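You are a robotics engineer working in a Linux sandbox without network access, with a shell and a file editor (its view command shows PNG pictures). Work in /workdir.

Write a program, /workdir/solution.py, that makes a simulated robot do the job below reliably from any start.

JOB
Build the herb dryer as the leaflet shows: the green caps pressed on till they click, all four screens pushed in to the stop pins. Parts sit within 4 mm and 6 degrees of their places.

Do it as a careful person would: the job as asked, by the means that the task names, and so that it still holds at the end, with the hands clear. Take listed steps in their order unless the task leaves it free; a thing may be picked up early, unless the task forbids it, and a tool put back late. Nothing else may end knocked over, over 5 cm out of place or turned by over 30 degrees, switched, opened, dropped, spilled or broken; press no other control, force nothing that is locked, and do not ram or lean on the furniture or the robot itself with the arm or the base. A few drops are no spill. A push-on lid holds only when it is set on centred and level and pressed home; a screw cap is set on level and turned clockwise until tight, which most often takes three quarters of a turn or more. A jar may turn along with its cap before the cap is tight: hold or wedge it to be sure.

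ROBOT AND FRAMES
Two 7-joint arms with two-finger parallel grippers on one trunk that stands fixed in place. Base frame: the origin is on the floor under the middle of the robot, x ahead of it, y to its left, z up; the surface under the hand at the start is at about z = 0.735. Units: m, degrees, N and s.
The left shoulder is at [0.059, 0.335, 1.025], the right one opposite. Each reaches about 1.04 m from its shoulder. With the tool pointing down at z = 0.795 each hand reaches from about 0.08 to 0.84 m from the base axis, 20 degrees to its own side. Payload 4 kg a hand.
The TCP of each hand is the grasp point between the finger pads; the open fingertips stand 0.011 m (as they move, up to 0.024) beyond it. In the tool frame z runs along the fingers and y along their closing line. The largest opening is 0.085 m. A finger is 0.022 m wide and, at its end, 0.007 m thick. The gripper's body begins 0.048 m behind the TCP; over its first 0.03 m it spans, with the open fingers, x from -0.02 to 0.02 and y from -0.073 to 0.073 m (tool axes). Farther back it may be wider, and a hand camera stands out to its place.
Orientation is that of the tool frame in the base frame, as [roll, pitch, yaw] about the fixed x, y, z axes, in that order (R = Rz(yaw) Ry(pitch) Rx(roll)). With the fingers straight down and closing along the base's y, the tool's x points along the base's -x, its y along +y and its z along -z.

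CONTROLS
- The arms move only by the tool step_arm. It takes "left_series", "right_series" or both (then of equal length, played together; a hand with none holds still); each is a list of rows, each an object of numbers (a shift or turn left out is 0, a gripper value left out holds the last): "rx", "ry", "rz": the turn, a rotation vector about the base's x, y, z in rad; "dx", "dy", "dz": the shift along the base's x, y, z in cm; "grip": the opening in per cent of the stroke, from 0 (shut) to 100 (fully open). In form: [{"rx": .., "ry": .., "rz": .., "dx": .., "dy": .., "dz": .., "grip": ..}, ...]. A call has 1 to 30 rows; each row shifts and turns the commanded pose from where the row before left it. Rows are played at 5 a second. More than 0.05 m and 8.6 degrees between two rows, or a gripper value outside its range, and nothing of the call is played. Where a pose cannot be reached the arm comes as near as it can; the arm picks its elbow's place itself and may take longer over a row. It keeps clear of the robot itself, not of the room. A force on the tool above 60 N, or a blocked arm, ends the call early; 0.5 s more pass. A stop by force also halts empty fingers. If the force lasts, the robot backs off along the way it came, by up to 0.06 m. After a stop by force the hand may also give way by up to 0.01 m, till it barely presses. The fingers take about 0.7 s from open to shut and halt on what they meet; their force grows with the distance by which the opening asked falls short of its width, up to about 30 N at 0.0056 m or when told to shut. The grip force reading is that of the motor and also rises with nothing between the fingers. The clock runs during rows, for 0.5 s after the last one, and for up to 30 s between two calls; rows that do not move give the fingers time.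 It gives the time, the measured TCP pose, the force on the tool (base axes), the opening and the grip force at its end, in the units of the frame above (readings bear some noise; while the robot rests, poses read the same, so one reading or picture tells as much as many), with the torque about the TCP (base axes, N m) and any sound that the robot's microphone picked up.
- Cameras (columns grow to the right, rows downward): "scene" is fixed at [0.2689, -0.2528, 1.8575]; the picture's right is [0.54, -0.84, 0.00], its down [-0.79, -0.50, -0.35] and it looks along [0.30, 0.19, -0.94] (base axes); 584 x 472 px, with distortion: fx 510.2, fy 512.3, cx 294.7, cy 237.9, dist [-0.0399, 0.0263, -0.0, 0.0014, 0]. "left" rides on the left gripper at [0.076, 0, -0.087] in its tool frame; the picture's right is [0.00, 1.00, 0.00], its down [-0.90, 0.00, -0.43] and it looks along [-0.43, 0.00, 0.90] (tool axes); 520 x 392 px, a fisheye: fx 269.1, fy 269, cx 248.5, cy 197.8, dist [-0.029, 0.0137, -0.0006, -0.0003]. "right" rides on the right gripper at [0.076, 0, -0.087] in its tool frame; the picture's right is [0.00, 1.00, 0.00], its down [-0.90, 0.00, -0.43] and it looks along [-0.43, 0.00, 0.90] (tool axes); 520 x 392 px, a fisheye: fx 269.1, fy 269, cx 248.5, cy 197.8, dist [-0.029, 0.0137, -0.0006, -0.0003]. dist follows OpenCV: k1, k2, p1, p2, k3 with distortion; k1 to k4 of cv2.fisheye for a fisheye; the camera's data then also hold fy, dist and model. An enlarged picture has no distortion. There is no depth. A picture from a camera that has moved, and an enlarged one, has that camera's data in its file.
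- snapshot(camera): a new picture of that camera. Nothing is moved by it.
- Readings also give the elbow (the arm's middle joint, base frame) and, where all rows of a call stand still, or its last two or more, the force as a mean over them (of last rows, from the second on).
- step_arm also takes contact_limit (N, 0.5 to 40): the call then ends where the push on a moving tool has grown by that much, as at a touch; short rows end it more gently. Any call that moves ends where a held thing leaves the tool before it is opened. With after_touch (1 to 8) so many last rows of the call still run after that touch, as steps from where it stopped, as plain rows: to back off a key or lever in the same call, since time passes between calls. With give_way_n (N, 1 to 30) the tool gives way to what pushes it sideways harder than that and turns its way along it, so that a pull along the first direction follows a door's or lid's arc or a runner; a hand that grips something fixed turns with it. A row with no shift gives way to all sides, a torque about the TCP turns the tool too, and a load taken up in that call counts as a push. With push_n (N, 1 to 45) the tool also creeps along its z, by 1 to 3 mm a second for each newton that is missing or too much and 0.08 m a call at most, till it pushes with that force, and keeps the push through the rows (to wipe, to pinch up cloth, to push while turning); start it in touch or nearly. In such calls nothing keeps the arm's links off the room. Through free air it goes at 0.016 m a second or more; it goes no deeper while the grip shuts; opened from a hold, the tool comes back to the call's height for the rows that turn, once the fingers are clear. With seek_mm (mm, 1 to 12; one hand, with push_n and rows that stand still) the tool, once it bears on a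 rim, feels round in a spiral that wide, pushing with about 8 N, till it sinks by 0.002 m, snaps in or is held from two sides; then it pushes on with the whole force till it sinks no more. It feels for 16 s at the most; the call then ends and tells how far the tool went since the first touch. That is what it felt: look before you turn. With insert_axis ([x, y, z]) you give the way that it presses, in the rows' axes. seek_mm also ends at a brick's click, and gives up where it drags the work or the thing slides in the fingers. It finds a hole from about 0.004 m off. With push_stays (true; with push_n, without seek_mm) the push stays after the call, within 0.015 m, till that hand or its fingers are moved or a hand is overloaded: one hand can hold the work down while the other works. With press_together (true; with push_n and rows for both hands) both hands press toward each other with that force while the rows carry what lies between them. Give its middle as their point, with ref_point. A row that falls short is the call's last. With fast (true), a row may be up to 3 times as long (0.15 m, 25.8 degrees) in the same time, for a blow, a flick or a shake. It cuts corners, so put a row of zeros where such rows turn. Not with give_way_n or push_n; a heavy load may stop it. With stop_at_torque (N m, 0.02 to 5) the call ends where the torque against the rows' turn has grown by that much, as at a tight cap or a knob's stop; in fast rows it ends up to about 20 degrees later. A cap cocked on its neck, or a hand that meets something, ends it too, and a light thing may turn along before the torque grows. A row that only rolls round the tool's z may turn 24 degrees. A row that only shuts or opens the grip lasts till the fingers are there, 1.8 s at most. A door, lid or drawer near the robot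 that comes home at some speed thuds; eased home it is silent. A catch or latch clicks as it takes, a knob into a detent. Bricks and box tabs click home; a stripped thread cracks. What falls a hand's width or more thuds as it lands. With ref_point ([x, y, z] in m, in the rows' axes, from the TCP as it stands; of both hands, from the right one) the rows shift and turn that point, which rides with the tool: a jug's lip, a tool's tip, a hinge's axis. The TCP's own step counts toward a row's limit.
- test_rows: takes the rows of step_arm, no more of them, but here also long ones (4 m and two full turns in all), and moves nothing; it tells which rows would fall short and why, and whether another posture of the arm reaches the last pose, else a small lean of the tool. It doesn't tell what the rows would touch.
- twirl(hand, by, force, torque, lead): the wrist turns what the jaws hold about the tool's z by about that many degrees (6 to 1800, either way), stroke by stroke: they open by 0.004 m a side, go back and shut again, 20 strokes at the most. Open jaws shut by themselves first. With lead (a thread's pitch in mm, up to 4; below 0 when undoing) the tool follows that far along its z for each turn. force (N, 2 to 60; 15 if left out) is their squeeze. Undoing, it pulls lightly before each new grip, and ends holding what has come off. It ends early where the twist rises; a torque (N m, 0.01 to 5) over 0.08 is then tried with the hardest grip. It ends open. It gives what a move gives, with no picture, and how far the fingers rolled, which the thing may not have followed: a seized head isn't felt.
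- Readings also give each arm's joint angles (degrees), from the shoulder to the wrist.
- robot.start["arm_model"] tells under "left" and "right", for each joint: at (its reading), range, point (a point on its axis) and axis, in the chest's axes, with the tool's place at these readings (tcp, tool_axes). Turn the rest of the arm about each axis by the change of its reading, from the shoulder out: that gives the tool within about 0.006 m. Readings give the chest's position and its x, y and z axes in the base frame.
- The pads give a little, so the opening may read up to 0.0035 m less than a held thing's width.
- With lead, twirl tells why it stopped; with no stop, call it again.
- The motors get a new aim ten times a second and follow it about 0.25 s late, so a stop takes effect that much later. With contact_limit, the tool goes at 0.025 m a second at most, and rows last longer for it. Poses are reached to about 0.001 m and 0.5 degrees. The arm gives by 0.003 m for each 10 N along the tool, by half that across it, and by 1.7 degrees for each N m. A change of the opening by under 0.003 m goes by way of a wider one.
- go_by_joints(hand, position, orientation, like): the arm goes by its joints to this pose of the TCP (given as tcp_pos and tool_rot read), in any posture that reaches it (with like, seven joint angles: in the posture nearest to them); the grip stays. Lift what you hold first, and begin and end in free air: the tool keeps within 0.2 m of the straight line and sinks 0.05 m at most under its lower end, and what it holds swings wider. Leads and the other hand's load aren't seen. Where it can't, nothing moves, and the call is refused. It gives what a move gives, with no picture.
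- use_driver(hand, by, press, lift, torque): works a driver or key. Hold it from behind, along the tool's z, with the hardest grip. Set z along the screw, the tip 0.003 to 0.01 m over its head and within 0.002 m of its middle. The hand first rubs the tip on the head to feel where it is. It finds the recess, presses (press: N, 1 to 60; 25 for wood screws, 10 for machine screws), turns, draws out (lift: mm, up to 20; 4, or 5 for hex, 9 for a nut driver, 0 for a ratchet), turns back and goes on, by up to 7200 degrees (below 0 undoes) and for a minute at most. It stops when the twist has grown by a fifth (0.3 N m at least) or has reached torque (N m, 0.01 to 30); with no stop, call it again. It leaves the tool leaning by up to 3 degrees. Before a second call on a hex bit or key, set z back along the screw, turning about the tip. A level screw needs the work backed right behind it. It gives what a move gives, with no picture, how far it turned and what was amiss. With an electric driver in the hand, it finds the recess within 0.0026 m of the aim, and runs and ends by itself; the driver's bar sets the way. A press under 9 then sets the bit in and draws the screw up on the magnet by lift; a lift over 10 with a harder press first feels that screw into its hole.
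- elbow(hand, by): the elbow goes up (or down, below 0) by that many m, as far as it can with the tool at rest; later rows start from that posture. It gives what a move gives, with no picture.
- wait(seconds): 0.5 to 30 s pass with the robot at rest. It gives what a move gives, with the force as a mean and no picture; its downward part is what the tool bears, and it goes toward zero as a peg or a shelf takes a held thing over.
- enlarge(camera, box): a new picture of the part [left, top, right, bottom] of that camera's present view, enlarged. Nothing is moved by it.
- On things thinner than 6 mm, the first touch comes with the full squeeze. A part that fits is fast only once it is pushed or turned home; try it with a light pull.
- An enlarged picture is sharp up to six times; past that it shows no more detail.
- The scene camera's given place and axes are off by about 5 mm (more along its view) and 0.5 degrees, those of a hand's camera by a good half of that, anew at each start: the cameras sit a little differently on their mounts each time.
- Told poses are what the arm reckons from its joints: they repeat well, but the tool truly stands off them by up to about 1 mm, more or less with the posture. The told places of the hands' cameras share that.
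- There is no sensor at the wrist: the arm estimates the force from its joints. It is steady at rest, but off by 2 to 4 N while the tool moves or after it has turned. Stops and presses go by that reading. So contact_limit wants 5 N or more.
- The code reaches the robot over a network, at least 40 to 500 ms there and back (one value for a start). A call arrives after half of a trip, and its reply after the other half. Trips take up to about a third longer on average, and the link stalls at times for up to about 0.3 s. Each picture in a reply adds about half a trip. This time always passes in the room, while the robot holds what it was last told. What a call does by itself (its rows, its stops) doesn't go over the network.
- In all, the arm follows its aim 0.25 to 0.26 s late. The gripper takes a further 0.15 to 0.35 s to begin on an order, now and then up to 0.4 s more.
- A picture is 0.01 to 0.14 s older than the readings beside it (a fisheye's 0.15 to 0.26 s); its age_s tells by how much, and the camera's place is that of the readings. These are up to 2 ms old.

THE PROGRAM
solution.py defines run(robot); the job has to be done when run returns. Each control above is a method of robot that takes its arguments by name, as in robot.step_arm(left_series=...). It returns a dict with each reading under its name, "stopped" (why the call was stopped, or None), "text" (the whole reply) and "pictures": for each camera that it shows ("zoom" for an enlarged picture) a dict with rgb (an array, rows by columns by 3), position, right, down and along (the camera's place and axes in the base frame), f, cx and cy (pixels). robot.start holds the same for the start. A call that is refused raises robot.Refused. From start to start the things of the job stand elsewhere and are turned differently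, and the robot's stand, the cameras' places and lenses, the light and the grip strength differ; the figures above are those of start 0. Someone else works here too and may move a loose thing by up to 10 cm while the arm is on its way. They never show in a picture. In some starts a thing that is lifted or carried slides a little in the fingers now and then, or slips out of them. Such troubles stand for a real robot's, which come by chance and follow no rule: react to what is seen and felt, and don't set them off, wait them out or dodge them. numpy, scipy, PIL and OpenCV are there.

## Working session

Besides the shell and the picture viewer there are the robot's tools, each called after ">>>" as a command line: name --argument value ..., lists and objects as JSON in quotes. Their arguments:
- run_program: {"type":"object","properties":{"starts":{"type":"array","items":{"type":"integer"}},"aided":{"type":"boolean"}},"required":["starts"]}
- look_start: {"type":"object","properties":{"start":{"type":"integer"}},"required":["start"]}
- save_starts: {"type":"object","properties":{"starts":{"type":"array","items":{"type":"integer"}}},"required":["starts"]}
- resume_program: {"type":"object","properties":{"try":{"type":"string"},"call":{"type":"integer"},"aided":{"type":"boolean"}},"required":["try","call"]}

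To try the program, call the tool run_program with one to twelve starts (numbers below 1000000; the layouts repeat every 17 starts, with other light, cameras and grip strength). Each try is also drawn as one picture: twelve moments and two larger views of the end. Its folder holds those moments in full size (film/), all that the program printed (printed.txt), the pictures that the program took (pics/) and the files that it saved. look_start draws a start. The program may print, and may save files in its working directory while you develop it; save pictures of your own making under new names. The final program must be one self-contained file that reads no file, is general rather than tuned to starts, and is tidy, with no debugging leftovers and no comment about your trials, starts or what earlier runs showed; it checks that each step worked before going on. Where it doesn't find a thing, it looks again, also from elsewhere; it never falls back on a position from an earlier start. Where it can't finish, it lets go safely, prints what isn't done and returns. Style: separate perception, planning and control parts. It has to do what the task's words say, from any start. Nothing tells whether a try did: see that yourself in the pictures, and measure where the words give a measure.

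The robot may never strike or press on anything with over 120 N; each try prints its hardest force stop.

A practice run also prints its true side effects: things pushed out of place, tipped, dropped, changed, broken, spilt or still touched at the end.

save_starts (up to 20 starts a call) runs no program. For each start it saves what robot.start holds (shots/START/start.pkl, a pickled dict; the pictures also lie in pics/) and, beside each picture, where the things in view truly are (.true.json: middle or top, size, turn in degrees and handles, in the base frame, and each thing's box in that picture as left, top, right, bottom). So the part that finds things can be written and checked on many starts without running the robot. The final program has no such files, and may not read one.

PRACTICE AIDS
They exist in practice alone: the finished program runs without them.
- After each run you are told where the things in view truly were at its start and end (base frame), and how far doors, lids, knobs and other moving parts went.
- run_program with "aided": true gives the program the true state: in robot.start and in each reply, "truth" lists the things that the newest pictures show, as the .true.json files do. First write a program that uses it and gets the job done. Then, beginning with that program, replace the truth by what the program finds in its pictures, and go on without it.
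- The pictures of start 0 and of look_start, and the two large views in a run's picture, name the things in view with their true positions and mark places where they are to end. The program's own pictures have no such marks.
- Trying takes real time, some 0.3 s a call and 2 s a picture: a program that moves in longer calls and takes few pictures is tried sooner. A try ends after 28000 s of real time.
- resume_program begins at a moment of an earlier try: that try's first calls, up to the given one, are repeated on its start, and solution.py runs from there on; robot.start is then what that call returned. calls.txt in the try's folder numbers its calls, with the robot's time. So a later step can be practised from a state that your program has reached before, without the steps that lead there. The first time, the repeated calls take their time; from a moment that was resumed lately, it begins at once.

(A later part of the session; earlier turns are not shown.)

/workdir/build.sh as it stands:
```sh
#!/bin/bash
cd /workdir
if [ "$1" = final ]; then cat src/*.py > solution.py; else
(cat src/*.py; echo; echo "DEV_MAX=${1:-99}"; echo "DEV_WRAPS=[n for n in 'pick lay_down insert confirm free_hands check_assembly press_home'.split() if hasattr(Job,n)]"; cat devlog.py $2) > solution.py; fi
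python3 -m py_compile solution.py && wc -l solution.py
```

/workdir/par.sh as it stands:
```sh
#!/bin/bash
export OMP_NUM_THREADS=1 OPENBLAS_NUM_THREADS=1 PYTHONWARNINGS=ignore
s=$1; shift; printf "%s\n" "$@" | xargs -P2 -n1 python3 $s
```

```bash
cd /workdir && cat dev.py | head -40; time ./par.sh fake.py 3 9
```

```text
import glob,time
from ana import *
for f in sorted(glob.glob('/workdir/src/*.py')): exec(compile(open(f).read(),f,'exec'))
def told(p):
    T=np.eye(4);T[:3,:3]=Rotation.from_matrix(np.array([p['right'],p['down'],p['along']]).T).as_matrix();T[:3,3]=p['position'];return T
FAR=Body(CAP,shift(9,9,9))
def draw(view,bodies,others=(),s=2,gamma=0.7,text=''):
    im=(255*(view.rgb[...,::-1]/255)**gamma).astype(np.uint8);im=cv2.resize(im,None,fx=s,fy=s,interpolation=cv2.INTER_CUBIC)
    for b in bodies:
        pr=EdgeProbes(b,[view],[o for o in others if o is not b],0.001)
        if not len(pr.points): continue
        o,st=pr.nearest_edges();ok=(st>0.3)&(np.abs(o)<2.5*np.hypot(0.4*pr.pixel,0.00012))
        for u,k in zip((view.project(pr.points)+0.5)*s-0.5,ok): cv2.circle(im,tuple(int(round(a*16)) for a in u),16,(0,255,0) if k else (0,0,255),-1,cv2.LINE_AA,4)
    cv2.putText(im,text,(5,25),0,0.7,(0,255,255),2)
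    return im
def pp(T): return f"{np.round(T[:3,3]*1000,2)} {np.round(Rotation.from_matrix(T[:3,:3]).as_euler('xyz',degrees=True),2)}"
import json
def truth_bodies(things):
    out=[]
    for t in things:
        c=np.array(t['centre']);P=shift(*c)@turn('z',t['yaw']+90);n=t['name']
        if n=='dryer base': b=Body(BASE,P@shift(0,0,0.013))
        elif n=='gauze screen': b=Body(SCREEN,P@shift(0.012,0,-0.008))
        elif n=='top rail': b=Body(RAIL,P@turn('y',-t['tilt']))
        elif n=='green cap': b=Body(CAP,P@turn('y',t['tilt']))
        elif n=='stop pin': b=Body(PIN,P@shift(0,0,-0.0955))
        elif n=='side frame': b=Body(FRAME,P@turn('z',180)@shift(0,-0.0067,-0.093)@turn('x',-1.28))
        else: continue
        b.tilt=t['tilt'];out.append(b)
    return out
def truth(s):
    T={}
    for c in ['scene','left','right']:
        for t in json.load(open(f'/workdir/shots/{s%17}/pics/000_{c}.true.json'))['things']: T[(t['name'],tuple(t['centre']))]=t
    return truth_bodies([T[k] for k in sorted(T)])
def start(s): return pickle.load(open(f'/workdir/shots/{s}/start.pkl','rb'))
def start_views(s):
    st=start(s)
    return [View(st['pictures'][h],told(st['pictures'][h]),Body(gripper(0.085),shift(*st[h+'_tcp_pos'])@turn('xyz',st[h+'_tool_rot'])),wood_tint(st['pictures'][h]['rgb'])) for h in HANDS]
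9 clock 1528 pics 295 swings 330 cpu 221 fra:r1>0,26,c4|66 fra:l1>0,26,c5|66 rai:l0>0,17,c6|67 rai:l0>0,17,c6|56 cap:r15v>15v,12,c9|81 cap:l0>0,12,c8|35 cap:r0>0,12,c6|34 cap:l15v>15v,12,c6|109 pin:r30v>30v,15,c8(6s)|63 pin:l15v>15v,16,c7|70 scr:r30v>30v,18,c11 [foot 3] [route 3 31s]|85 scr:l15^>15^,17,c10|96h0.5 scr:l15^>15^,18,c8 [foot 5] [route 4 31s]|80 scr:l30^>30^,18,c10|81 The herb dryer is built.
3 clock 1677 pics 280 swings 354 cpu 246 fra:r15v>15v,29,c4|67 fra:l1>0,26,c5|79 rai:r15v>15v,17,c6|52 rai:r15v>15v,17,c5|44 cap:r0>0,11,c7|95 cap:l15v>15v,12,c9|36 cap:r0>0,12,c6|83 cap:l15v>15v,12,c7|32 pin:r15^>15^,16,c7|52 pin:l15^>15^,16,c8(13s)|52 scr:l30v>30v,18,c12 [foot 5] [route 3 23s]|88 scr:l30^>30^,18,c12 [foot 5] [route 2 24s]|81 scr:r15^>15^,18,c9|85h0.5 scr:r15^>15^,19,c7*(17s) scr:l30^>30^,18,c9 [z1.33L] [route 4 16s]|81 The herb dryer is built.
real	4m7.255s
user	7m23.636s
sys	0m12.950s
```

```bash
cd /workdir && ./build.sh final && rm -rf /tmp/src_021 && cp -r src /tmp/src_021 && cp solution.py /tmp/solution_021.py
```

```text
2493 solution.py
```

>>> run_program --starts '[51,52,53,54,55,56,57,58,59,60,61,62]' --aided false

```text
start 51: the program ran to its end; ended at 2166 s after 968 calls; force stops 0; side effects: none; picture: runs/021_start51/film.png
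truly, at the start (base frame, m): side frame middle [0.631, 0.249, 0.837], turned -90.0 degrees; top rail middle [0.501, -0.084, 0.75], turned -90.0 degrees; stop pin middle [0.517, 0.257, 0.839], turned -90.0 degrees; side frame middle [0.631, -0.418, 0.837], turned 90.0 degrees; top rail middle [0.446, -0.084, 0.75], turned -90.0 degrees; stop pin middle [0.515, -0.425, 0.839], turned -90.0 degrees; gauze screen middle [0.484, 0.131, 0.752], turned -90.0 degrees; gauze screen middle [0.468, -0.283, 0.752], turned 9.0 degrees; gauze screen middle [0.638, 0.131, 0.752], turned -90.0 degrees; gauze screen middle [0.638, -0.299, 0.752], turned -90.0 degrees; green cap middle [0.574, 0.289, 0.753], turned 154.0 degrees; green cap middle [0.563, -0.517, 0.744], turned 58.0 degrees; green cap middle [0.703, 0.354, 0.744], turned 142.0 degrees; green cap middle [0.41, -0.546, 0.744], turned -94.0 degrees; dryer work board middle [0.561, -0.084, 0.762], turned -90.0 degrees; dryer base middle [0.621, -0.084, 0.757], turned -90.0 degrees
truly, at the end (base frame, m): side frame middle [0.621, -0.008, 0.845], turned -90.0 degrees; top rail middle [0.67, -0.085, 0.923], turned -90.0 degrees; stop pin middle [0.671, -0.051, 0.849], turned 165.0 degrees; side frame middle [0.621, -0.16, 0.845], turned 90.0 degrees; top rail middle [0.574, -0.085, 0.923], turned -90.0 degrees; stop pin middle [0.671, -0.12, 0.85], turned 5.0 degrees; gauze screen middle [0.605, -0.084, 0.852], turned -90.0 degrees; gauze screen middle [0.605, -0.085, 0.884], turned -90.0 degrees; gauze screen middle [0.605, -0.085, 0.788], turned -90.0 degrees; gauze screen middle [0.605, -0.084, 0.82], turned -90.0 degrees; green cap middle [0.573, -0.004, 0.938], turned 3.0 degrees; green cap middle [0.669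, -0.165, 0.938], turned 84.0 degrees; green cap middle [0.669, -0.004, 0.938], turned 141.0 degrees; green cap middle [0.573, -0.165, 0.938], turned -49.0 degrees
left cap of the rear rail: the green cap is not where it was
The herb dryer is built.

start 52: the program ran to its end; ended at 1862 s after 937 calls; force stops 0; side effects: none; picture: runs/021_start52/film.png
truly, at the start (base frame, m): side frame middle [0.631, 0.349, 0.837], turned -90.0 degrees; top rail middle [0.501, 0.016, 0.75], turned -90.0 degrees; stop pin middle [0.517, 0.357, 0.839], turned -90.0 degrees; side frame middle [0.631, -0.317, 0.837], turned 90.0 degrees; top rail middle [0.446, 0.016, 0.75], turned -90.0 degrees; stop pin middle [0.515, -0.325, 0.839], turned -90.0 degrees; gauze screen middle [0.484, 0.231, 0.752], turned -90.0 degrees; gauze screen middle [0.484, -0.199, 0.752], turned -90.0 degrees; gauze screen middle [0.677, 0.227, 0.752], turned -176.0 degrees; gauze screen middle [0.698, -0.184, 0.752], turned -4.0 degrees; green cap middle [0.568, 0.401, 0.753], turned -118.0 degrees; green cap middle [0.39, -0.163, 0.744], turned 176.0 degrees; green cap middle [0.39, 0.093, 0.744], turned -152.0 degrees; green cap middle [0.505, -0.368, 0.753], turned -107.0 degrees; dryer work board middle [0.561, 0.016, 0.762], turned -90.0 degrees; dryer base middle [0.621, 0.016, 0.757], turned -90.0 degrees
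truly, at the end (base frame, m): side frame middle [0.622, 0.092, 0.845], turned -90.0 degrees; top rail middle [0.671, 0.016, 0.923], turned 90.0 degrees; stop pin middle [0.671, 0.05, 0.85], turned 164.0 degrees; side frame middle [0.622, -0.06, 0.845], turned 90.0 degrees; top rail middle [0.574, 0.016, 0.923], turned -90.0 degrees; stop pin middle [0.671, -0.02, 0.85], turned -153.0 degrees; gauze screen middle [0.605, 0.016, 0.788], turned -90.0 degrees; gauze screen middle [0.606, 0.017, 0.82], turned -90.0 degrees; gauze screen middle [0.606, 0.016, 0.884], turned -90.0 degrees; gauze screen middle [0.606, 0.016, 0.852], turned -90.0 degrees; green cap middle [0.574, 0.097, 0.938], turned -103.0 degrees; green cap middle [0.67, -0.064, 0.938], turned -140.0 degrees; green cap middle [0.67, 0.096, 0.938], turned -47.0 degrees; green cap middle [0.574, -0.065, 0.938], turned -92.0 degrees
The herb dryer is built.

start 53: the program ran to its end; ended at 3207 s after 1359 calls; force stops 0; side effects: none; picture: runs/021_start53/film.png
truly, at the start (base frame, m): side frame middle [0.681, 0.349, 0.837], turned -90.0 degrees; top rail middle [0.451, 0.004, 0.745], turned -90.0 degrees; stop pin middle [0.567, 0.357, 0.839], turned -90.0 degrees; side frame middle [0.681, -0.317, 0.837], turned 90.0 degrees; top rail middle [0.496, 0.016, 0.75], turned -90.0 degrees; stop pin middle [0.565, -0.325, 0.839], turned -90.0 degrees; gauze screen middle [0.534, 0.231, 0.752], turned -90.0 degrees; gauze screen middle [0.534, -0.199, 0.752], turned -90.0 degrees; gauze screen middle [0.723, 0.23, 0.752], turned -151.0 degrees; gauze screen middle [0.716, -0.207, 0.752], turned 8.0 degrees; green cap middle [0.668, 0.506, 0.744], turned -170.0 degrees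; green cap middle [0.705, -0.374, 0.753], turned -138.0 degrees; green cap middle [0.707, 0.468, 0.744], turned 89.0 degrees; green cap middle [0.622, -0.475, 0.744], turned -94.0 degrees; dryer work board middle [0.611, 0.016, 0.762], turned -90.0 degrees; dryer base middle [0.671, 0.016, 0.757], turned -90.0 degrees
truly, at the end (base frame, m): side frame middle [0.674, 0.087, 0.846], turned -84.0 degrees; top rail middle [0.633, 0.007, 0.923], turned 96.0 degrees; stop pin middle [0.724, 0.052, 0.849], turned -175.0 degrees; side frame middle [0.689, -0.064, 0.845], turned 96.0 degrees; top rail middle [0.728, 0.016, 0.923], turned -84.0 degrees; stop pin middle [0.731, -0.018, 0.849], turned 30.0 degrees; gauze screen middle [0.662, 0.009, 0.788], turned -84.0 degrees; gauze screen middle [0.66, 0.008, 0.82], turned -87.0 degrees; gauze screen middle [0.657, 0.007, 0.852], turned -89.0 degrees; gauze screen middle [0.651, 0.007, 0.884], turned -90.0 degrees; green cap middle [0.625, 0.088, 0.938], turned 166.0 degrees; green cap middle [0.737, -0.064, 0.938], turned -6.0 degrees; green cap middle [0.721, 0.097, 0.938], turned 96.0 degrees; green cap middle [0.641, -0.074, 0.938], turned -29.0 degrees
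right side frame: no grasp brings the side frame to its place
right side frame: no grasp brings the side frame to its place
right side frame: no grasp brings the side frame to its place
right side frame: no grasp brings the side frame to its place
right cap of the rear rail: the green cap is not where it was
right side frame: the side frame is not where it was
right side frame: no side frame that fits is in sight
right side frame: no side frame that fits is in sight
Stopped because the right side frame could not be fitted. Not done: right side frame, left side frame, rear rail, front rail, right cap of the rear rail, left cap of the rear rail, right cap of the front rail, left cap of the front rail, right stop pin, left stop pin, screen 1, screen 2, screen 3, screen 4.

start 54: the program ran to its end; ended at 2764 s after 1186 calls; force stops 0; side effects: dryer screen0 is still touched; picture: runs/021_start54/film.png
truly, at the start (base frame, m): side frame middle [0.481, 0.249, 0.837], turned -90.0 degrees; top rail middle [0.317, -0.105, 0.75], turned -83.0 degrees; stop pin middle [0.367, 0.257, 0.839], turned -90.0 degrees; side frame middle [0.481, -0.418, 0.837], turned 90.0 degrees; top rail middle [0.263, -0.103, 0.75], turned -87.0 degrees; stop pin middle [0.365, -0.425, 0.839], turned -90.0 degrees; gauze screen middle [0.334, 0.131, 0.752], turned -90.0 degrees; gauze screen middle [0.334, -0.299, 0.752], turned -90.0 degrees; gauze screen middle [0.488, 0.131, 0.752], turned -90.0 degrees; gauze screen middle [0.488, -0.299, 0.752], turned -90.0 degrees; green cap middle [0.354, 0.405, 0.744], turned -153.0 degrees; green cap middle [0.585, -0.54, 0.744], turned 167.0 degrees; green cap middle [0.32, 0.364, 0.744], turned -172.0 degrees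; green cap middle [0.489, -0.465, 0.753], turned 132.0 degrees; dryer base middle [0.471, -0.084, 0.757], turned -90.0 degrees; dryer work board middle [0.411, -0.084, 0.762], turned -90.0 degrees
truly, at the end (base frame, m): side frame middle [0.471, -0.008, 0.845], turned -90.0 degrees; top rail middle [0.52, -0.085, 0.923], turned -90.0 degrees; stop pin middle [0.521, -0.05, 0.849], turned -178.0 degrees; side frame middle [0.471, -0.16, 0.845], turned 90.0 degrees; top rail middle [0.424, -0.085, 0.923], turned -90.0 degrees; stop pin middle [0.521, -0.12, 0.849], turned 32.0 degrees; gauze screen middle [0.192, 0.113, 0.75], turned -82.0 degrees; gauze screen middle [0.455, -0.084, 0.82], turned -90.0 degrees; gauze screen middle [0.455, -0.083, 0.788], turned -90.0 degrees; gauze screen middle [0.455, -0.084, 0.852], turned -90.0 degrees; green cap middle [0.423, -0.004, 0.938], turned 72.0 degrees; green cap middle [0.519, -0.164, 0.938], turned -148.0 degrees; green cap middle [0.519, -0.004, 0.938], turned 23.0 degrees; green cap middle [0.423, -0.165, 0.938], turned 176.0 degrees
screen 2: the screen left the fingers
screen 4: the screen left the fingers
screen 4: no screen that fits is in sight
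screen 4: no screen that fits is in sight
screen 4: no screen that fits is in sight
screen 4: no screen that fits is in sight
screen 4: no screen that fits is in sight
screen 4: no screen that fits is in sight
Stopped because the screen 4 could not be fitted. Not done: screen 4.

start 55: the program ran to its end; ended at 1904 s after 987 calls; force stops 0; side effects: none; picture: runs/021_start55/film.png
truly, at the start (base frame, m): side frame middle [0.631, 0.249, 0.837], turned -90.0 degrees; top rail middle [0.507, -0.071, 0.75], turned -95.0 degrees; stop pin middle [0.517, 0.257, 0.839], turned -90.0 degrees; side frame middle [0.631, -0.418, 0.837], turned 90.0 degrees; top rail middle [0.446, -0.084, 0.75], turned -90.0 degrees; stop pin middle [0.515, -0.425, 0.839], turned -90.0 degrees; gauze screen middle [0.484, 0.131, 0.752], turned -90.0 degrees; gauze screen middle [0.47, -0.33, 0.752], turned -174.0 degrees; gauze screen middle [0.638, 0.131, 0.752], turned -90.0 degrees; gauze screen middle [0.66, -0.309, 0.752], turned 162.0 degrees; green cap middle [0.539, 0.296, 0.753], turned -140.0 degrees; green cap middle [0.609, -0.558, 0.744], turned 83.0 degrees; green cap middle [0.428, 0.251, 0.753], turned -90.0 degrees; green cap middle [0.478, -0.54, 0.744], turned -37.0 degrees; dryer base middle [0.621, -0.084, 0.757], turned -90.0 degrees; dryer work board middle [0.561, -0.084, 0.762], turned -90.0 degrees
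truly, at the end (base frame, m): side frame middle [0.621, -0.008, 0.845], turned -90.0 degrees; top rail middle [0.67, -0.085, 0.923], turned -90.0 degrees; stop pin middle [0.671, -0.049, 0.849], turned 165.0 degrees; side frame middle [0.621, -0.16, 0.845], turned 90.0 degrees; top rail middle [0.573, -0.084, 0.923], turned -90.0 degrees; stop pin middle [0.671, -0.12, 0.849], turned -14.0 degrees; gauze screen middle [0.605, -0.084, 0.82], turned -90.0 degrees; gauze screen middle [0.605, -0.084, 0.852], turned -90.0 degrees; gauze screen middle [0.605, -0.083, 0.788], turned -90.0 degrees; gauze screen middle [0.606, -0.084, 0.884], turned -90.0 degrees; green cap middle [0.573, -0.004, 0.938], turned -51.0 degrees; green cap middle [0.669, -0.165, 0.938], turned 174.0 degrees; green cap middle [0.669, -0.004, 0.938], turned -59.0 degrees; green cap middle [0.573, -0.165, 0.938], turned -7.0 degrees
The herb dryer is built.

start 56: the program ran to its end; ended at 1690 s after 765 calls; force stops 0; side effects: none; picture: runs/021_start56/film.png
truly, at the start (base frame, m): side frame middle [0.531, 0.3, 0.837], turned -90.0 degrees; top rail middle [0.401, -0.034, 0.75], turned -90.0 degrees; stop pin middle [0.417, 0.307, 0.839], turned -90.0 degrees; side frame middle [0.531, -0.367, 0.837], turned 90.0 degrees; top rail middle [0.346, -0.034, 0.75], turned -90.0 degrees; stop pin middle [0.415, -0.375, 0.839], turned -90.0 degrees; gauze screen middle [0.384, 0.181, 0.752], turned -90.0 degrees; gauze screen middle [0.372, -0.244, 0.752], turned -77.0 degrees; gauze screen middle [0.538, 0.181, 0.752], turned -90.0 degrees; gauze screen middle [0.538, -0.249, 0.752], turned -90.0 degrees; green cap middle [0.453, 0.345, 0.753], turned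 -127.0 degrees; green cap middle [0.392, -0.447, 0.744], turned 180.0 degrees; green cap middle [0.521, 0.376, 0.744], turned -119.0 degrees; green cap middle [0.616, -0.497, 0.744], turned -50.0 degrees; dryer base middle [0.521, -0.034, 0.757], turned -90.0 degrees; dryer work board middle [0.461, -0.034, 0.762], turned -90.0 degrees
truly, at the end (base frame, m): side frame middle [0.521, 0.042, 0.845], turned -90.0 degrees; top rail middle [0.57, -0.034, 0.923], turned -90.0 degrees; stop pin middle [0.417, 0.307, 0.839], turned -90.0 degrees; side frame middle [0.521, -0.11, 0.845], turned 90.0 degrees; top rail middle [0.474, -0.034, 0.923], turned -90.0 degrees; stop pin middle [0.415, -0.375, 0.839], turned -90.0 degrees; gauze screen middle [0.384, 0.181, 0.752], turned -90.0 degrees; gauze screen middle [0.372, -0.244, 0.752], turned -77.0 degrees; gauze screen middle [0.538, 0.181, 0.752], turned -90.0 degrees; gauze screen middle [0.538, -0.249, 0.752], turned -90.0 degrees; green cap middle [0.473, 0.047, 0.938], turned 97.0 degrees; green cap middle [0.569, -0.114, 0.938], turned -51.0 degrees; green cap middle [0.521, 0.376, 0.744], turned -119.0 degrees; green cap middle [0.473, -0.114, 0.938], turned 39.0 degrees
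right cap of the rear rail: the green cap is not where it was
left cap of the rear rail: the green cap is not where it was
left cap of the rear rail: the green cap is not where it was
left cap of the rear rail: the green cap is not where it was
left cap of the rear rail: the green cap is not where it was
left cap of the rear rail: the green cap is not where it was
left cap of the rear rail: the green cap is not where it was
left cap of the rear rail: the green cap is not where it was
Stopped because the left cap of the rear rail could not be fitted. Not done: left cap of the rear rail, right stop pin, left stop pin, screen 1, screen 2, screen 3, screen 4.

start 57: the program ran to its end; ended at 2040 s after 1022 calls; force stops 0; side effects: none; picture: runs/021_start57/film.png
truly, at the start (base frame, m): side frame middle [0.531, 0.349, 0.837], turned -90.0 degrees; top rail middle [0.401, 0.016, 0.75], turned -90.0 degrees; stop pin middle [0.417, 0.357, 0.839], turned -90.0 degrees; side frame middle [0.531, -0.317, 0.837], turned 90.0 degrees; top rail middle [0.346, 0.016, 0.75], turned -90.0 degrees; stop pin middle [0.415, -0.325, 0.839], turned -90.0 degrees; gauze screen middle [0.384, 0.231, 0.752], turned -90.0 degrees; gauze screen middle [0.384, -0.199, 0.752], turned -90.0 degrees; gauze screen middle [0.538, 0.231, 0.752], turned -90.0 degrees; gauze screen middle [0.538, -0.199, 0.752], turned -90.0 degrees; green cap middle [0.502, 0.458, 0.744], turned -127.0 degrees; green cap middle [0.362, -0.489, 0.744], turned -9.0 degrees; green cap middle [0.313, 0.129, 0.753], turned -179.0 degrees; green cap middle [0.313, -0.361, 0.753], turned 84.0 degrees; dryer base middle [0.521, 0.016, 0.757], turned -90.0 degrees; dryer work board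 middle [0.461, 0.016, 0.762], turned -90.0 degrees
truly, at the end (base frame, m): side frame middle [0.521, 0.092, 0.845], turned -90.0 degrees; top rail middle [0.57, 0.016, 0.923], turned -90.0 degrees; stop pin middle [0.571, 0.049, 0.85], turned 164.0 degrees; side frame middle [0.522, -0.06, 0.845], turned 90.0 degrees; top rail middle [0.474, 0.016, 0.923], turned -90.0 degrees; stop pin middle [0.571, -0.019, 0.85], turned 9.0 degrees; gauze screen middle [0.505, 0.016, 0.82], turned -90.0 degrees; gauze screen middle [0.506, 0.017, 0.852], turned -90.0 degrees; gauze screen middle [0.505, 0.015, 0.788], turned -90.0 degrees; gauze screen middle [0.506, 0.016, 0.884], turned -90.0 degrees; green cap middle [0.473, 0.096, 0.938], turned -175.0 degrees; green cap middle [0.57, -0.065, 0.938], turned 51.0 degrees; green cap middle [0.569, 0.096, 0.938], turned 151.0 degrees; green cap middle [0.474, -0.065, 0.938], turned 69.0 degrees
screen 1: the screen is not where it was
screen 1: the screen left the fingers
screen 4: the screen is not where it was
The herb dryer is built.

start 58: the program ran to its end; ended at 1807 s after 965 calls; force stops 0; side effects: none; picture: runs/021_start58/film.png
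truly, at the start (base frame, m): side frame middle [0.631, 0.249, 0.837], turned -90.0 degrees; top rail middle [0.501, -0.084, 0.75], turned -90.0 degrees; stop pin middle [0.517, 0.257, 0.839], turned -90.0 degrees; side frame middle [0.631, -0.418, 0.837], turned 90.0 degrees; top rail middle [0.446, -0.084, 0.75], turned -90.0 degrees; stop pin middle [0.515, -0.425, 0.839], turned -90.0 degrees; gauze screen middle [0.484, 0.131, 0.752], turned -90.0 degrees; gauze screen middle [0.484, -0.299, 0.752], turned -90.0 degrees; gauze screen middle [0.638, 0.131, 0.752], turned -90.0 degrees; gauze screen middle [0.724, -0.284, 0.751], turned -174.0 degrees; green cap middle [0.765, 0.075, 0.744], turned -101.0 degrees; green cap middle [0.549, -0.461, 0.753], turned 57.0 degrees; green cap middle [0.4, 0.242, 0.744], turned -37.0 degrees; green cap middle [0.496, -0.495, 0.744], turned 178.0 degrees; dryer work board middle [0.561, -0.084, 0.762], turned -90.0 degrees; dryer base middle [0.621, -0.084, 0.757], turned -90.0 degrees
truly, at the end (base frame, m): side frame middle [0.621, -0.008, 0.845], turned -90.0 degrees; top rail middle [0.67, -0.084, 0.923], turned -90.0 degrees; stop pin middle [0.671, -0.05, 0.849], turned 165.0 degrees; side frame middle [0.621, -0.16, 0.845], turned 90.0 degrees; top rail middle [0.573, -0.085, 0.923], turned -89.0 degrees; stop pin middle [0.671, -0.118, 0.85], turned 15.0 degrees; gauze screen middle [0.606, -0.084, 0.852], turned -90.0 degrees; gauze screen middle [0.605, -0.084, 0.82], turned -90.0 degrees; gauze screen middle [0.605, -0.084, 0.788], turned -90.0 degrees; gauze screen middle [0.606, -0.083, 0.884], turned -90.0 degrees; green cap middle [0.573, -0.004, 0.938], turned -131.0 degrees; green cap middle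 [0.669, -0.165, 0.938], turned -152.0 degrees; green cap middle [0.573, -0.165, 0.938], turned -84.0 degrees; green cap middle [0.669, -0.004, 0.938], turned 149.0 degrees; door lever middle [0.139, 0.572, 1.021], turned to -0.0 degrees (shut 0.0, open 40.0)
truly, parts that move: door lever turns from 0 (shut) to 40 (open) degrees: -0 at the start, -0 to -0 on the way, -0 at the end
right cap of the front rail: no green cap that fits is in sight
The herb dryer is built.

start 59: the program ran to its end; ended at 1772 s after 927 calls; force stops 0; side effects: none; picture: runs/021_start59/film.png
truly, at the start (base frame, m): side frame middle [0.531, 0.199, 0.837], turned -90.0 degrees; top rail middle [0.401, -0.134, 0.75], turned -90.0 degrees; stop pin middle [0.417, 0.207, 0.839], turned -90.0 degrees; side frame middle [0.531, -0.468, 0.837], turned 90.0 degrees; top rail middle [0.291, -0.172, 0.741], turned -88.0 degrees; stop pin middle [0.415, -0.475, 0.839], turned -90.0 degrees; gauze screen middle [0.384, 0.081, 0.752], turned -90.0 degrees; gauze screen middle [0.384, -0.349, 0.752], turned -90.0 degrees; gauze screen middle [0.538, 0.081, 0.752], turned -90.0 degrees; gauze screen middle [0.538, -0.349, 0.752], turned -90.0 degrees; green cap middle [0.315, 0.187, 0.753], turned -86.0 degrees; green cap middle [0.522, -0.547, 0.744], turned -5.0 degrees; green cap middle [0.341, 0.331, 0.744], turned 94.0 degrees; green cap middle [0.286, -0.302, 0.744], turned 25.0 degrees; dryer base middle [0.521, -0.134, 0.757], turned -90.0 degrees; dryer work board middle [0.461, -0.134, 0.762], turned -90.0 degrees
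truly, at the end (base frame, m): side frame middle [0.521, -0.058, 0.845], turned -90.0 degrees; top rail middle [0.57, -0.134, 0.923], turned -90.0 degrees; stop pin middle [0.571, -0.098, 0.85], turned 165.0 degrees; side frame middle [0.521, -0.21, 0.845], turned 90.0 degrees; top rail middle [0.474, -0.134, 0.923], turned -90.0 degrees; stop pin middle [0.571, -0.169, 0.85], turned -2.0 degrees; gauze screen middle [0.505, -0.134, 0.852], turned -90.0 degrees; gauze screen middle [0.506, -0.133, 0.884], turned -90.0 degrees; gauze screen middle [0.505, -0.133, 0.788], turned -90.0 degrees; gauze screen middle [0.505, -0.135, 0.82], turned -90.0 degrees; green cap middle [0.473, -0.054, 0.938], turned 164.0 degrees; green cap middle [0.569, -0.214, 0.938], turned 165.0 degrees; green cap middle [0.569, -0.054, 0.938], turned 166.0 degrees; green cap middle [0.473, -0.214, 0.938], turned -36.0 degrees
The herb dryer is built.

start 60: the program ran to its end; ended at 2063 s after 961 calls; force stops 0; side effects: none; picture: runs/021_start60/film.png
truly, at the start (base frame, m): side frame middle [0.531, 0.399, 0.837], turned -90.0 degrees; top rail middle [0.379, 0.049, 0.75], turned -93.0 degrees; stop pin middle [0.417, 0.407, 0.839], turned -90.0 degrees; side frame middle [0.531, -0.268, 0.837], turned 90.0 degrees; top rail middle [0.671, 0.003, 0.741], turned -98.0 degrees; stop pin middle [0.415, -0.275, 0.839], turned -90.0 degrees; gauze screen middle [0.348, 0.269, 0.752], turned 83.0 degrees; gauze screen middle [0.384, -0.149, 0.752], turned -90.0 degrees; gauze screen middle [0.522, 0.273, 0.752], turned -169.0 degrees; gauze screen middle [0.538, -0.149, 0.752], turned -90.0 degrees; green cap middle [0.357, 0.522, 0.744], turned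 56.0 degrees; green cap middle [0.484, -0.403, 0.744], turned -62.0 degrees; green cap middle [0.548, 0.437, 0.753], turned 156.0 degrees; green cap middle [0.387, -0.331, 0.753], turned 87.0 degrees; dryer base middle [0.521, 0.066, 0.757], turned -90.0 degrees; dryer work board middle [0.461, 0.066, 0.762], turned -90.0 degrees
truly, at the end (base frame, m): side frame middle [0.521, 0.142, 0.845], turned -90.0 degrees; top rail middle [0.57, 0.065, 0.923], turned -90.0 degrees; stop pin middle [0.571, 0.1, 0.849], turned -62.0 degrees; side frame middle [0.521, -0.011, 0.845], turned 90.0 degrees; top rail middle [0.474, 0.065, 0.923], turned -90.0 degrees; stop pin middle [0.571, 0.031, 0.849], turned 15.0 degrees; gauze screen middle [0.505, 0.067, 0.884], turned -90.0 degrees; gauze screen middle [0.505, 0.066, 0.82], turned -90.0 degrees; gauze screen middle [0.505, 0.067, 0.852], turned -90.0 degrees; gauze screen middle [0.505, 0.065, 0.788], turned -90.0 degrees; green cap middle [0.473, 0.147, 0.938], turned -4.0 degrees; green cap middle [0.569, -0.015, 0.938], turned -33.0 degrees; green cap middle [0.569, 0.146, 0.938], turned 110.0 degrees; green cap middle [0.473, -0.015, 0.938], turned 87.0 degrees; door lever middle [0.039, 0.722, 1.021], turned to -0.0 degrees (shut 0.0, open 40.0)
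truly, parts that move: door lever turns from 0 (shut) to 40 (open) degrees: -0 at the start, -0 to -0 on the way, -0 at the end
rear rail: the top rail is not where it was
The herb dryer is built.

start 61: the program ran to its end; ended at 1838 s after 925 calls; force stops 0; side effects: none; picture: runs/021_start61/film.png
truly, at the start (base frame, m): side frame middle [0.581, 0.249, 0.837], turned -90.0 degrees; top rail middle [0.412, -0.081, 0.75], turned 98.0 degrees; stop pin middle [0.467, 0.257, 0.839], turned -90.0 degrees; side frame middle [0.581, -0.418, 0.837], turned 90.0 degrees; top rail middle [0.34, -0.009, 0.741], turned -88.0 degrees; stop pin middle [0.465, -0.425, 0.839], turned -90.0 degrees; gauze screen middle [0.434, 0.131, 0.752], turned -90.0 degrees; gauze screen middle [0.434, -0.299, 0.752], turned -90.0 degrees; gauze screen middle [0.588, 0.131, 0.752], turned -90.0 degrees; gauze screen middle [0.588, -0.299, 0.752], turned -90.0 degrees; green cap middle [0.472, 0.367, 0.744], turned 110.0 degrees; green cap middle [0.588, -0.478, 0.753], turned 107.0 degrees; green cap middle [0.566, 0.315, 0.753], turned -141.0 degrees; green cap middle [0.471, -0.547, 0.744], turned 129.0 degrees; dryer base middle [0.571, -0.084, 0.757], turned -90.0 degrees; dryer work board middle [0.511, -0.084, 0.762], turned -90.0 degrees
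truly, at the end (base frame, m): side frame middle [0.571, -0.008, 0.845], turned -90.0 degrees; top rail middle [0.62, -0.084, 0.923], turned 90.0 degrees; stop pin middle [0.621, -0.049, 0.849], turned 164.0 degrees; side frame middle [0.571, -0.16, 0.845], turned 90.0 degrees; top rail middle [0.524, -0.085, 0.923], turned -90.0 degrees; stop pin middle [0.621, -0.12, 0.849], turned -135.0 degrees; gauze screen middle [0.555, -0.085, 0.852], turned -90.0 degrees; gauze screen middle [0.556, -0.084, 0.884], turned -90.0 degrees; gauze screen middle [0.555, -0.084, 0.788], turned -90.0 degrees; gauze screen middle [0.555, -0.084, 0.82], turned -90.0 degrees; green cap middle [0.523, -0.004, 0.938], turned 90.0 degrees; green cap middle [0.619, -0.165, 0.938], turned 121.0 degrees; green cap middle [0.619, -0.004, 0.938], turned -78.0 degrees; green cap middle [0.523, -0.165, 0.938], turned -171.0 degrees
left cap of the front rail: the green cap is not where it was
The herb dryer is built.

start 62: the program ran to its end; ended at 2448 s after 1100 calls; force stops 0; side effects: none; picture: runs/021_start62/film.png
truly, at the start (base frame, m): side frame middle [0.631, 0.249, 0.837], turned -90.0 degrees; top rail middle [0.501, -0.084, 0.75], turned -90.0 degrees; stop pin middle [0.517, 0.257, 0.839], turned -90.0 degrees; side frame middle [0.631, -0.418, 0.837], turned 90.0 degrees; top rail middle [0.391, 0.027, 0.741], turned 92.0 degrees; stop pin middle [0.515, -0.425, 0.839], turned -90.0 degrees; gauze screen middle [0.484, 0.131, 0.752], turned -90.0 degrees; gauze screen middle [0.484, -0.299, 0.752], turned -90.0 degrees; gauze screen middle [0.694, 0.116, 0.752], turned 88.0 degrees; gauze screen middle [0.638, -0.299, 0.752], turned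 -90.0 degrees; green cap middle [0.807, 0.202, 0.744], turned 123.0 degrees; green cap middle [0.571, -0.553, 0.744], turned -162.0 degrees; green cap middle [0.457, 0.327, 0.744], turned -43.0 degrees; green cap middle [0.573, -0.464, 0.753], turned 64.0 degrees; dryer work board middle [0.561, -0.084, 0.762], turned -90.0 degrees; dryer base middle [0.621, -0.084, 0.757], turned -90.0 degrees
truly, at the end (base frame, m): side frame middle [0.621, -0.008, 0.845], turned -90.0 degrees; top rail middle [0.669, -0.084, 0.923], turned -89.0 degrees; stop pin middle [0.671, -0.05, 0.849], turned 165.0 degrees; side frame middle [0.621, -0.16, 0.845], turned 90.0 degrees; top rail middle [0.573, -0.084, 0.923], turned 91.0 degrees; stop pin middle [0.671, -0.119, 0.849], turned -21.0 degrees; gauze screen middle [0.605, -0.084, 0.788], turned -90.0 degrees; gauze screen middle [0.605, -0.084, 0.852], turned -90.0 degrees; gauze screen middle [0.605, -0.085, 0.884], turned -90.0 degrees; gauze screen middle [0.605, -0.084, 0.82], turned -90.0 degrees; green cap middle [0.573, -0.004, 0.938], turned 108.0 degrees; green cap middle [0.669, -0.165, 0.938], turned -126.0 degrees; green cap middle [0.669, -0.004, 0.938], turned 18.0 degrees; green cap middle [0.573, -0.165, 0.938], turned 169.0 degrees
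right cap of the rear rail: the green cap is not where it was
right cap of the rear rail: the green cap left the fingers
screen 1: the screen left the fingers
The herb dryer is built.
```

```bash
cd /workdir; ls runs/021_start53 runs/021_start53/film; ls runs/021_start53/pics | wc -l; ls runs/021_start53/pics | sort -n | tail -4; head -c 1500 runs/021_start53/calls.txt; echo; tail -5 runs/021_start53/calls.txt | cut -c1-300
```

```text
runs/021_start53:
calls.txt
film
film.png
pics
printed.txt
solution.py

runs/021_start53/film:
00_0s.png
01_53s.png
02_111s.png
03_247s.png
04_467s.png
05_759s.png
06_1162s.png
07_1431s.png
08_1761s.png
09_2175s.png
10_2676s.png
11_3207s.png
770
1421_left.json
1421_left.png
1424_left.json
1424_left.png
1 5.5 s go_by_joints
2 8.5 s go_by_joints
3 12.4 s go_by_joints
4 13.7 s wait
5 14.0 s enlarge
6 17.9 s go_by_joints
7 19.1 s wait
8 19.5 s enlarge
9 23.8 s go_by_joints
10 27.6 s go_by_joints
11 28.9 s wait
12 29.2 s enlarge
13 33.6 s go_by_joints
14 37.4 s go_by_joints
15 38.8 s wait
16 39.1 s enlarge
17 46.4 s go_by_joints
18 49.8 s go_by_joints
19 52.5 s go_by_joints
20 54.8 s go_by_joints
21 56.1 s wait
22 56.4 s enlarge
23 59.9 s go_by_joints
24 61.2 s wait
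25 61.5 s enlarge
26 64.8 s go_by_joints
27 67.7 s go_by_joints
28 68.9 s wait
29 69.2 s enlarge
30 72.1 s go_by_joints
31 74.4 s go_by_joints
32 75.7 s wait
33 76.0 s enlarge
34 84.7 s go_by_joints
35 88.6 s go_by_joints
36 92.4 s go_by_joints
37 93.8 s wait
38 94.0 s snapshot
39 97.2 s go_by_joints
40 98.5 s wait
41 98.8 s snapshot
42 101.4 s go_by_joints
43 103.7 s go_by_joints
44 105.9 s go_by_joints
45 108.8 s go_by_joints
46 111.3 s go_by_joints
47 112.6 s wait
48 112.9 s snapshot
49 115.8 s go_by_joints
50 117.1 s wait
51 117.4 s snapshot
52 149.9 s go_by_joints
53 151.2 s wait
54 151.6 s snapshot
55 154.2 s go_by_joints
56 155.5 s wait
57 155.8 s snapshot
58 158.4 s go_by_joints
59 159.7 s wait
60 160.0 s snapshot
61 163.2 s go_by_joints
62 166.0 s go_by_joints
63 168.6 s go_by_joints
64 171.0 s go_by_joints
65 172.3 s wait
66 172.6 s snapshot
67 175.2 s go_by_joints
68 177.4 s go_by_joints
69 178.7 s wait
70 179.0 s snapshot
71 211.7 s go_by_joints
72 214.2 s go_by_joints
73 216.8 s go_by_joints
74 219.8 s g
1355 3169.8 s go_by_joints
1356 3171.1 s wait
1357 3171.3 s snapshot
1358 3204.4 s go_by_joints
1359 3207.2 s go_by_joints
```

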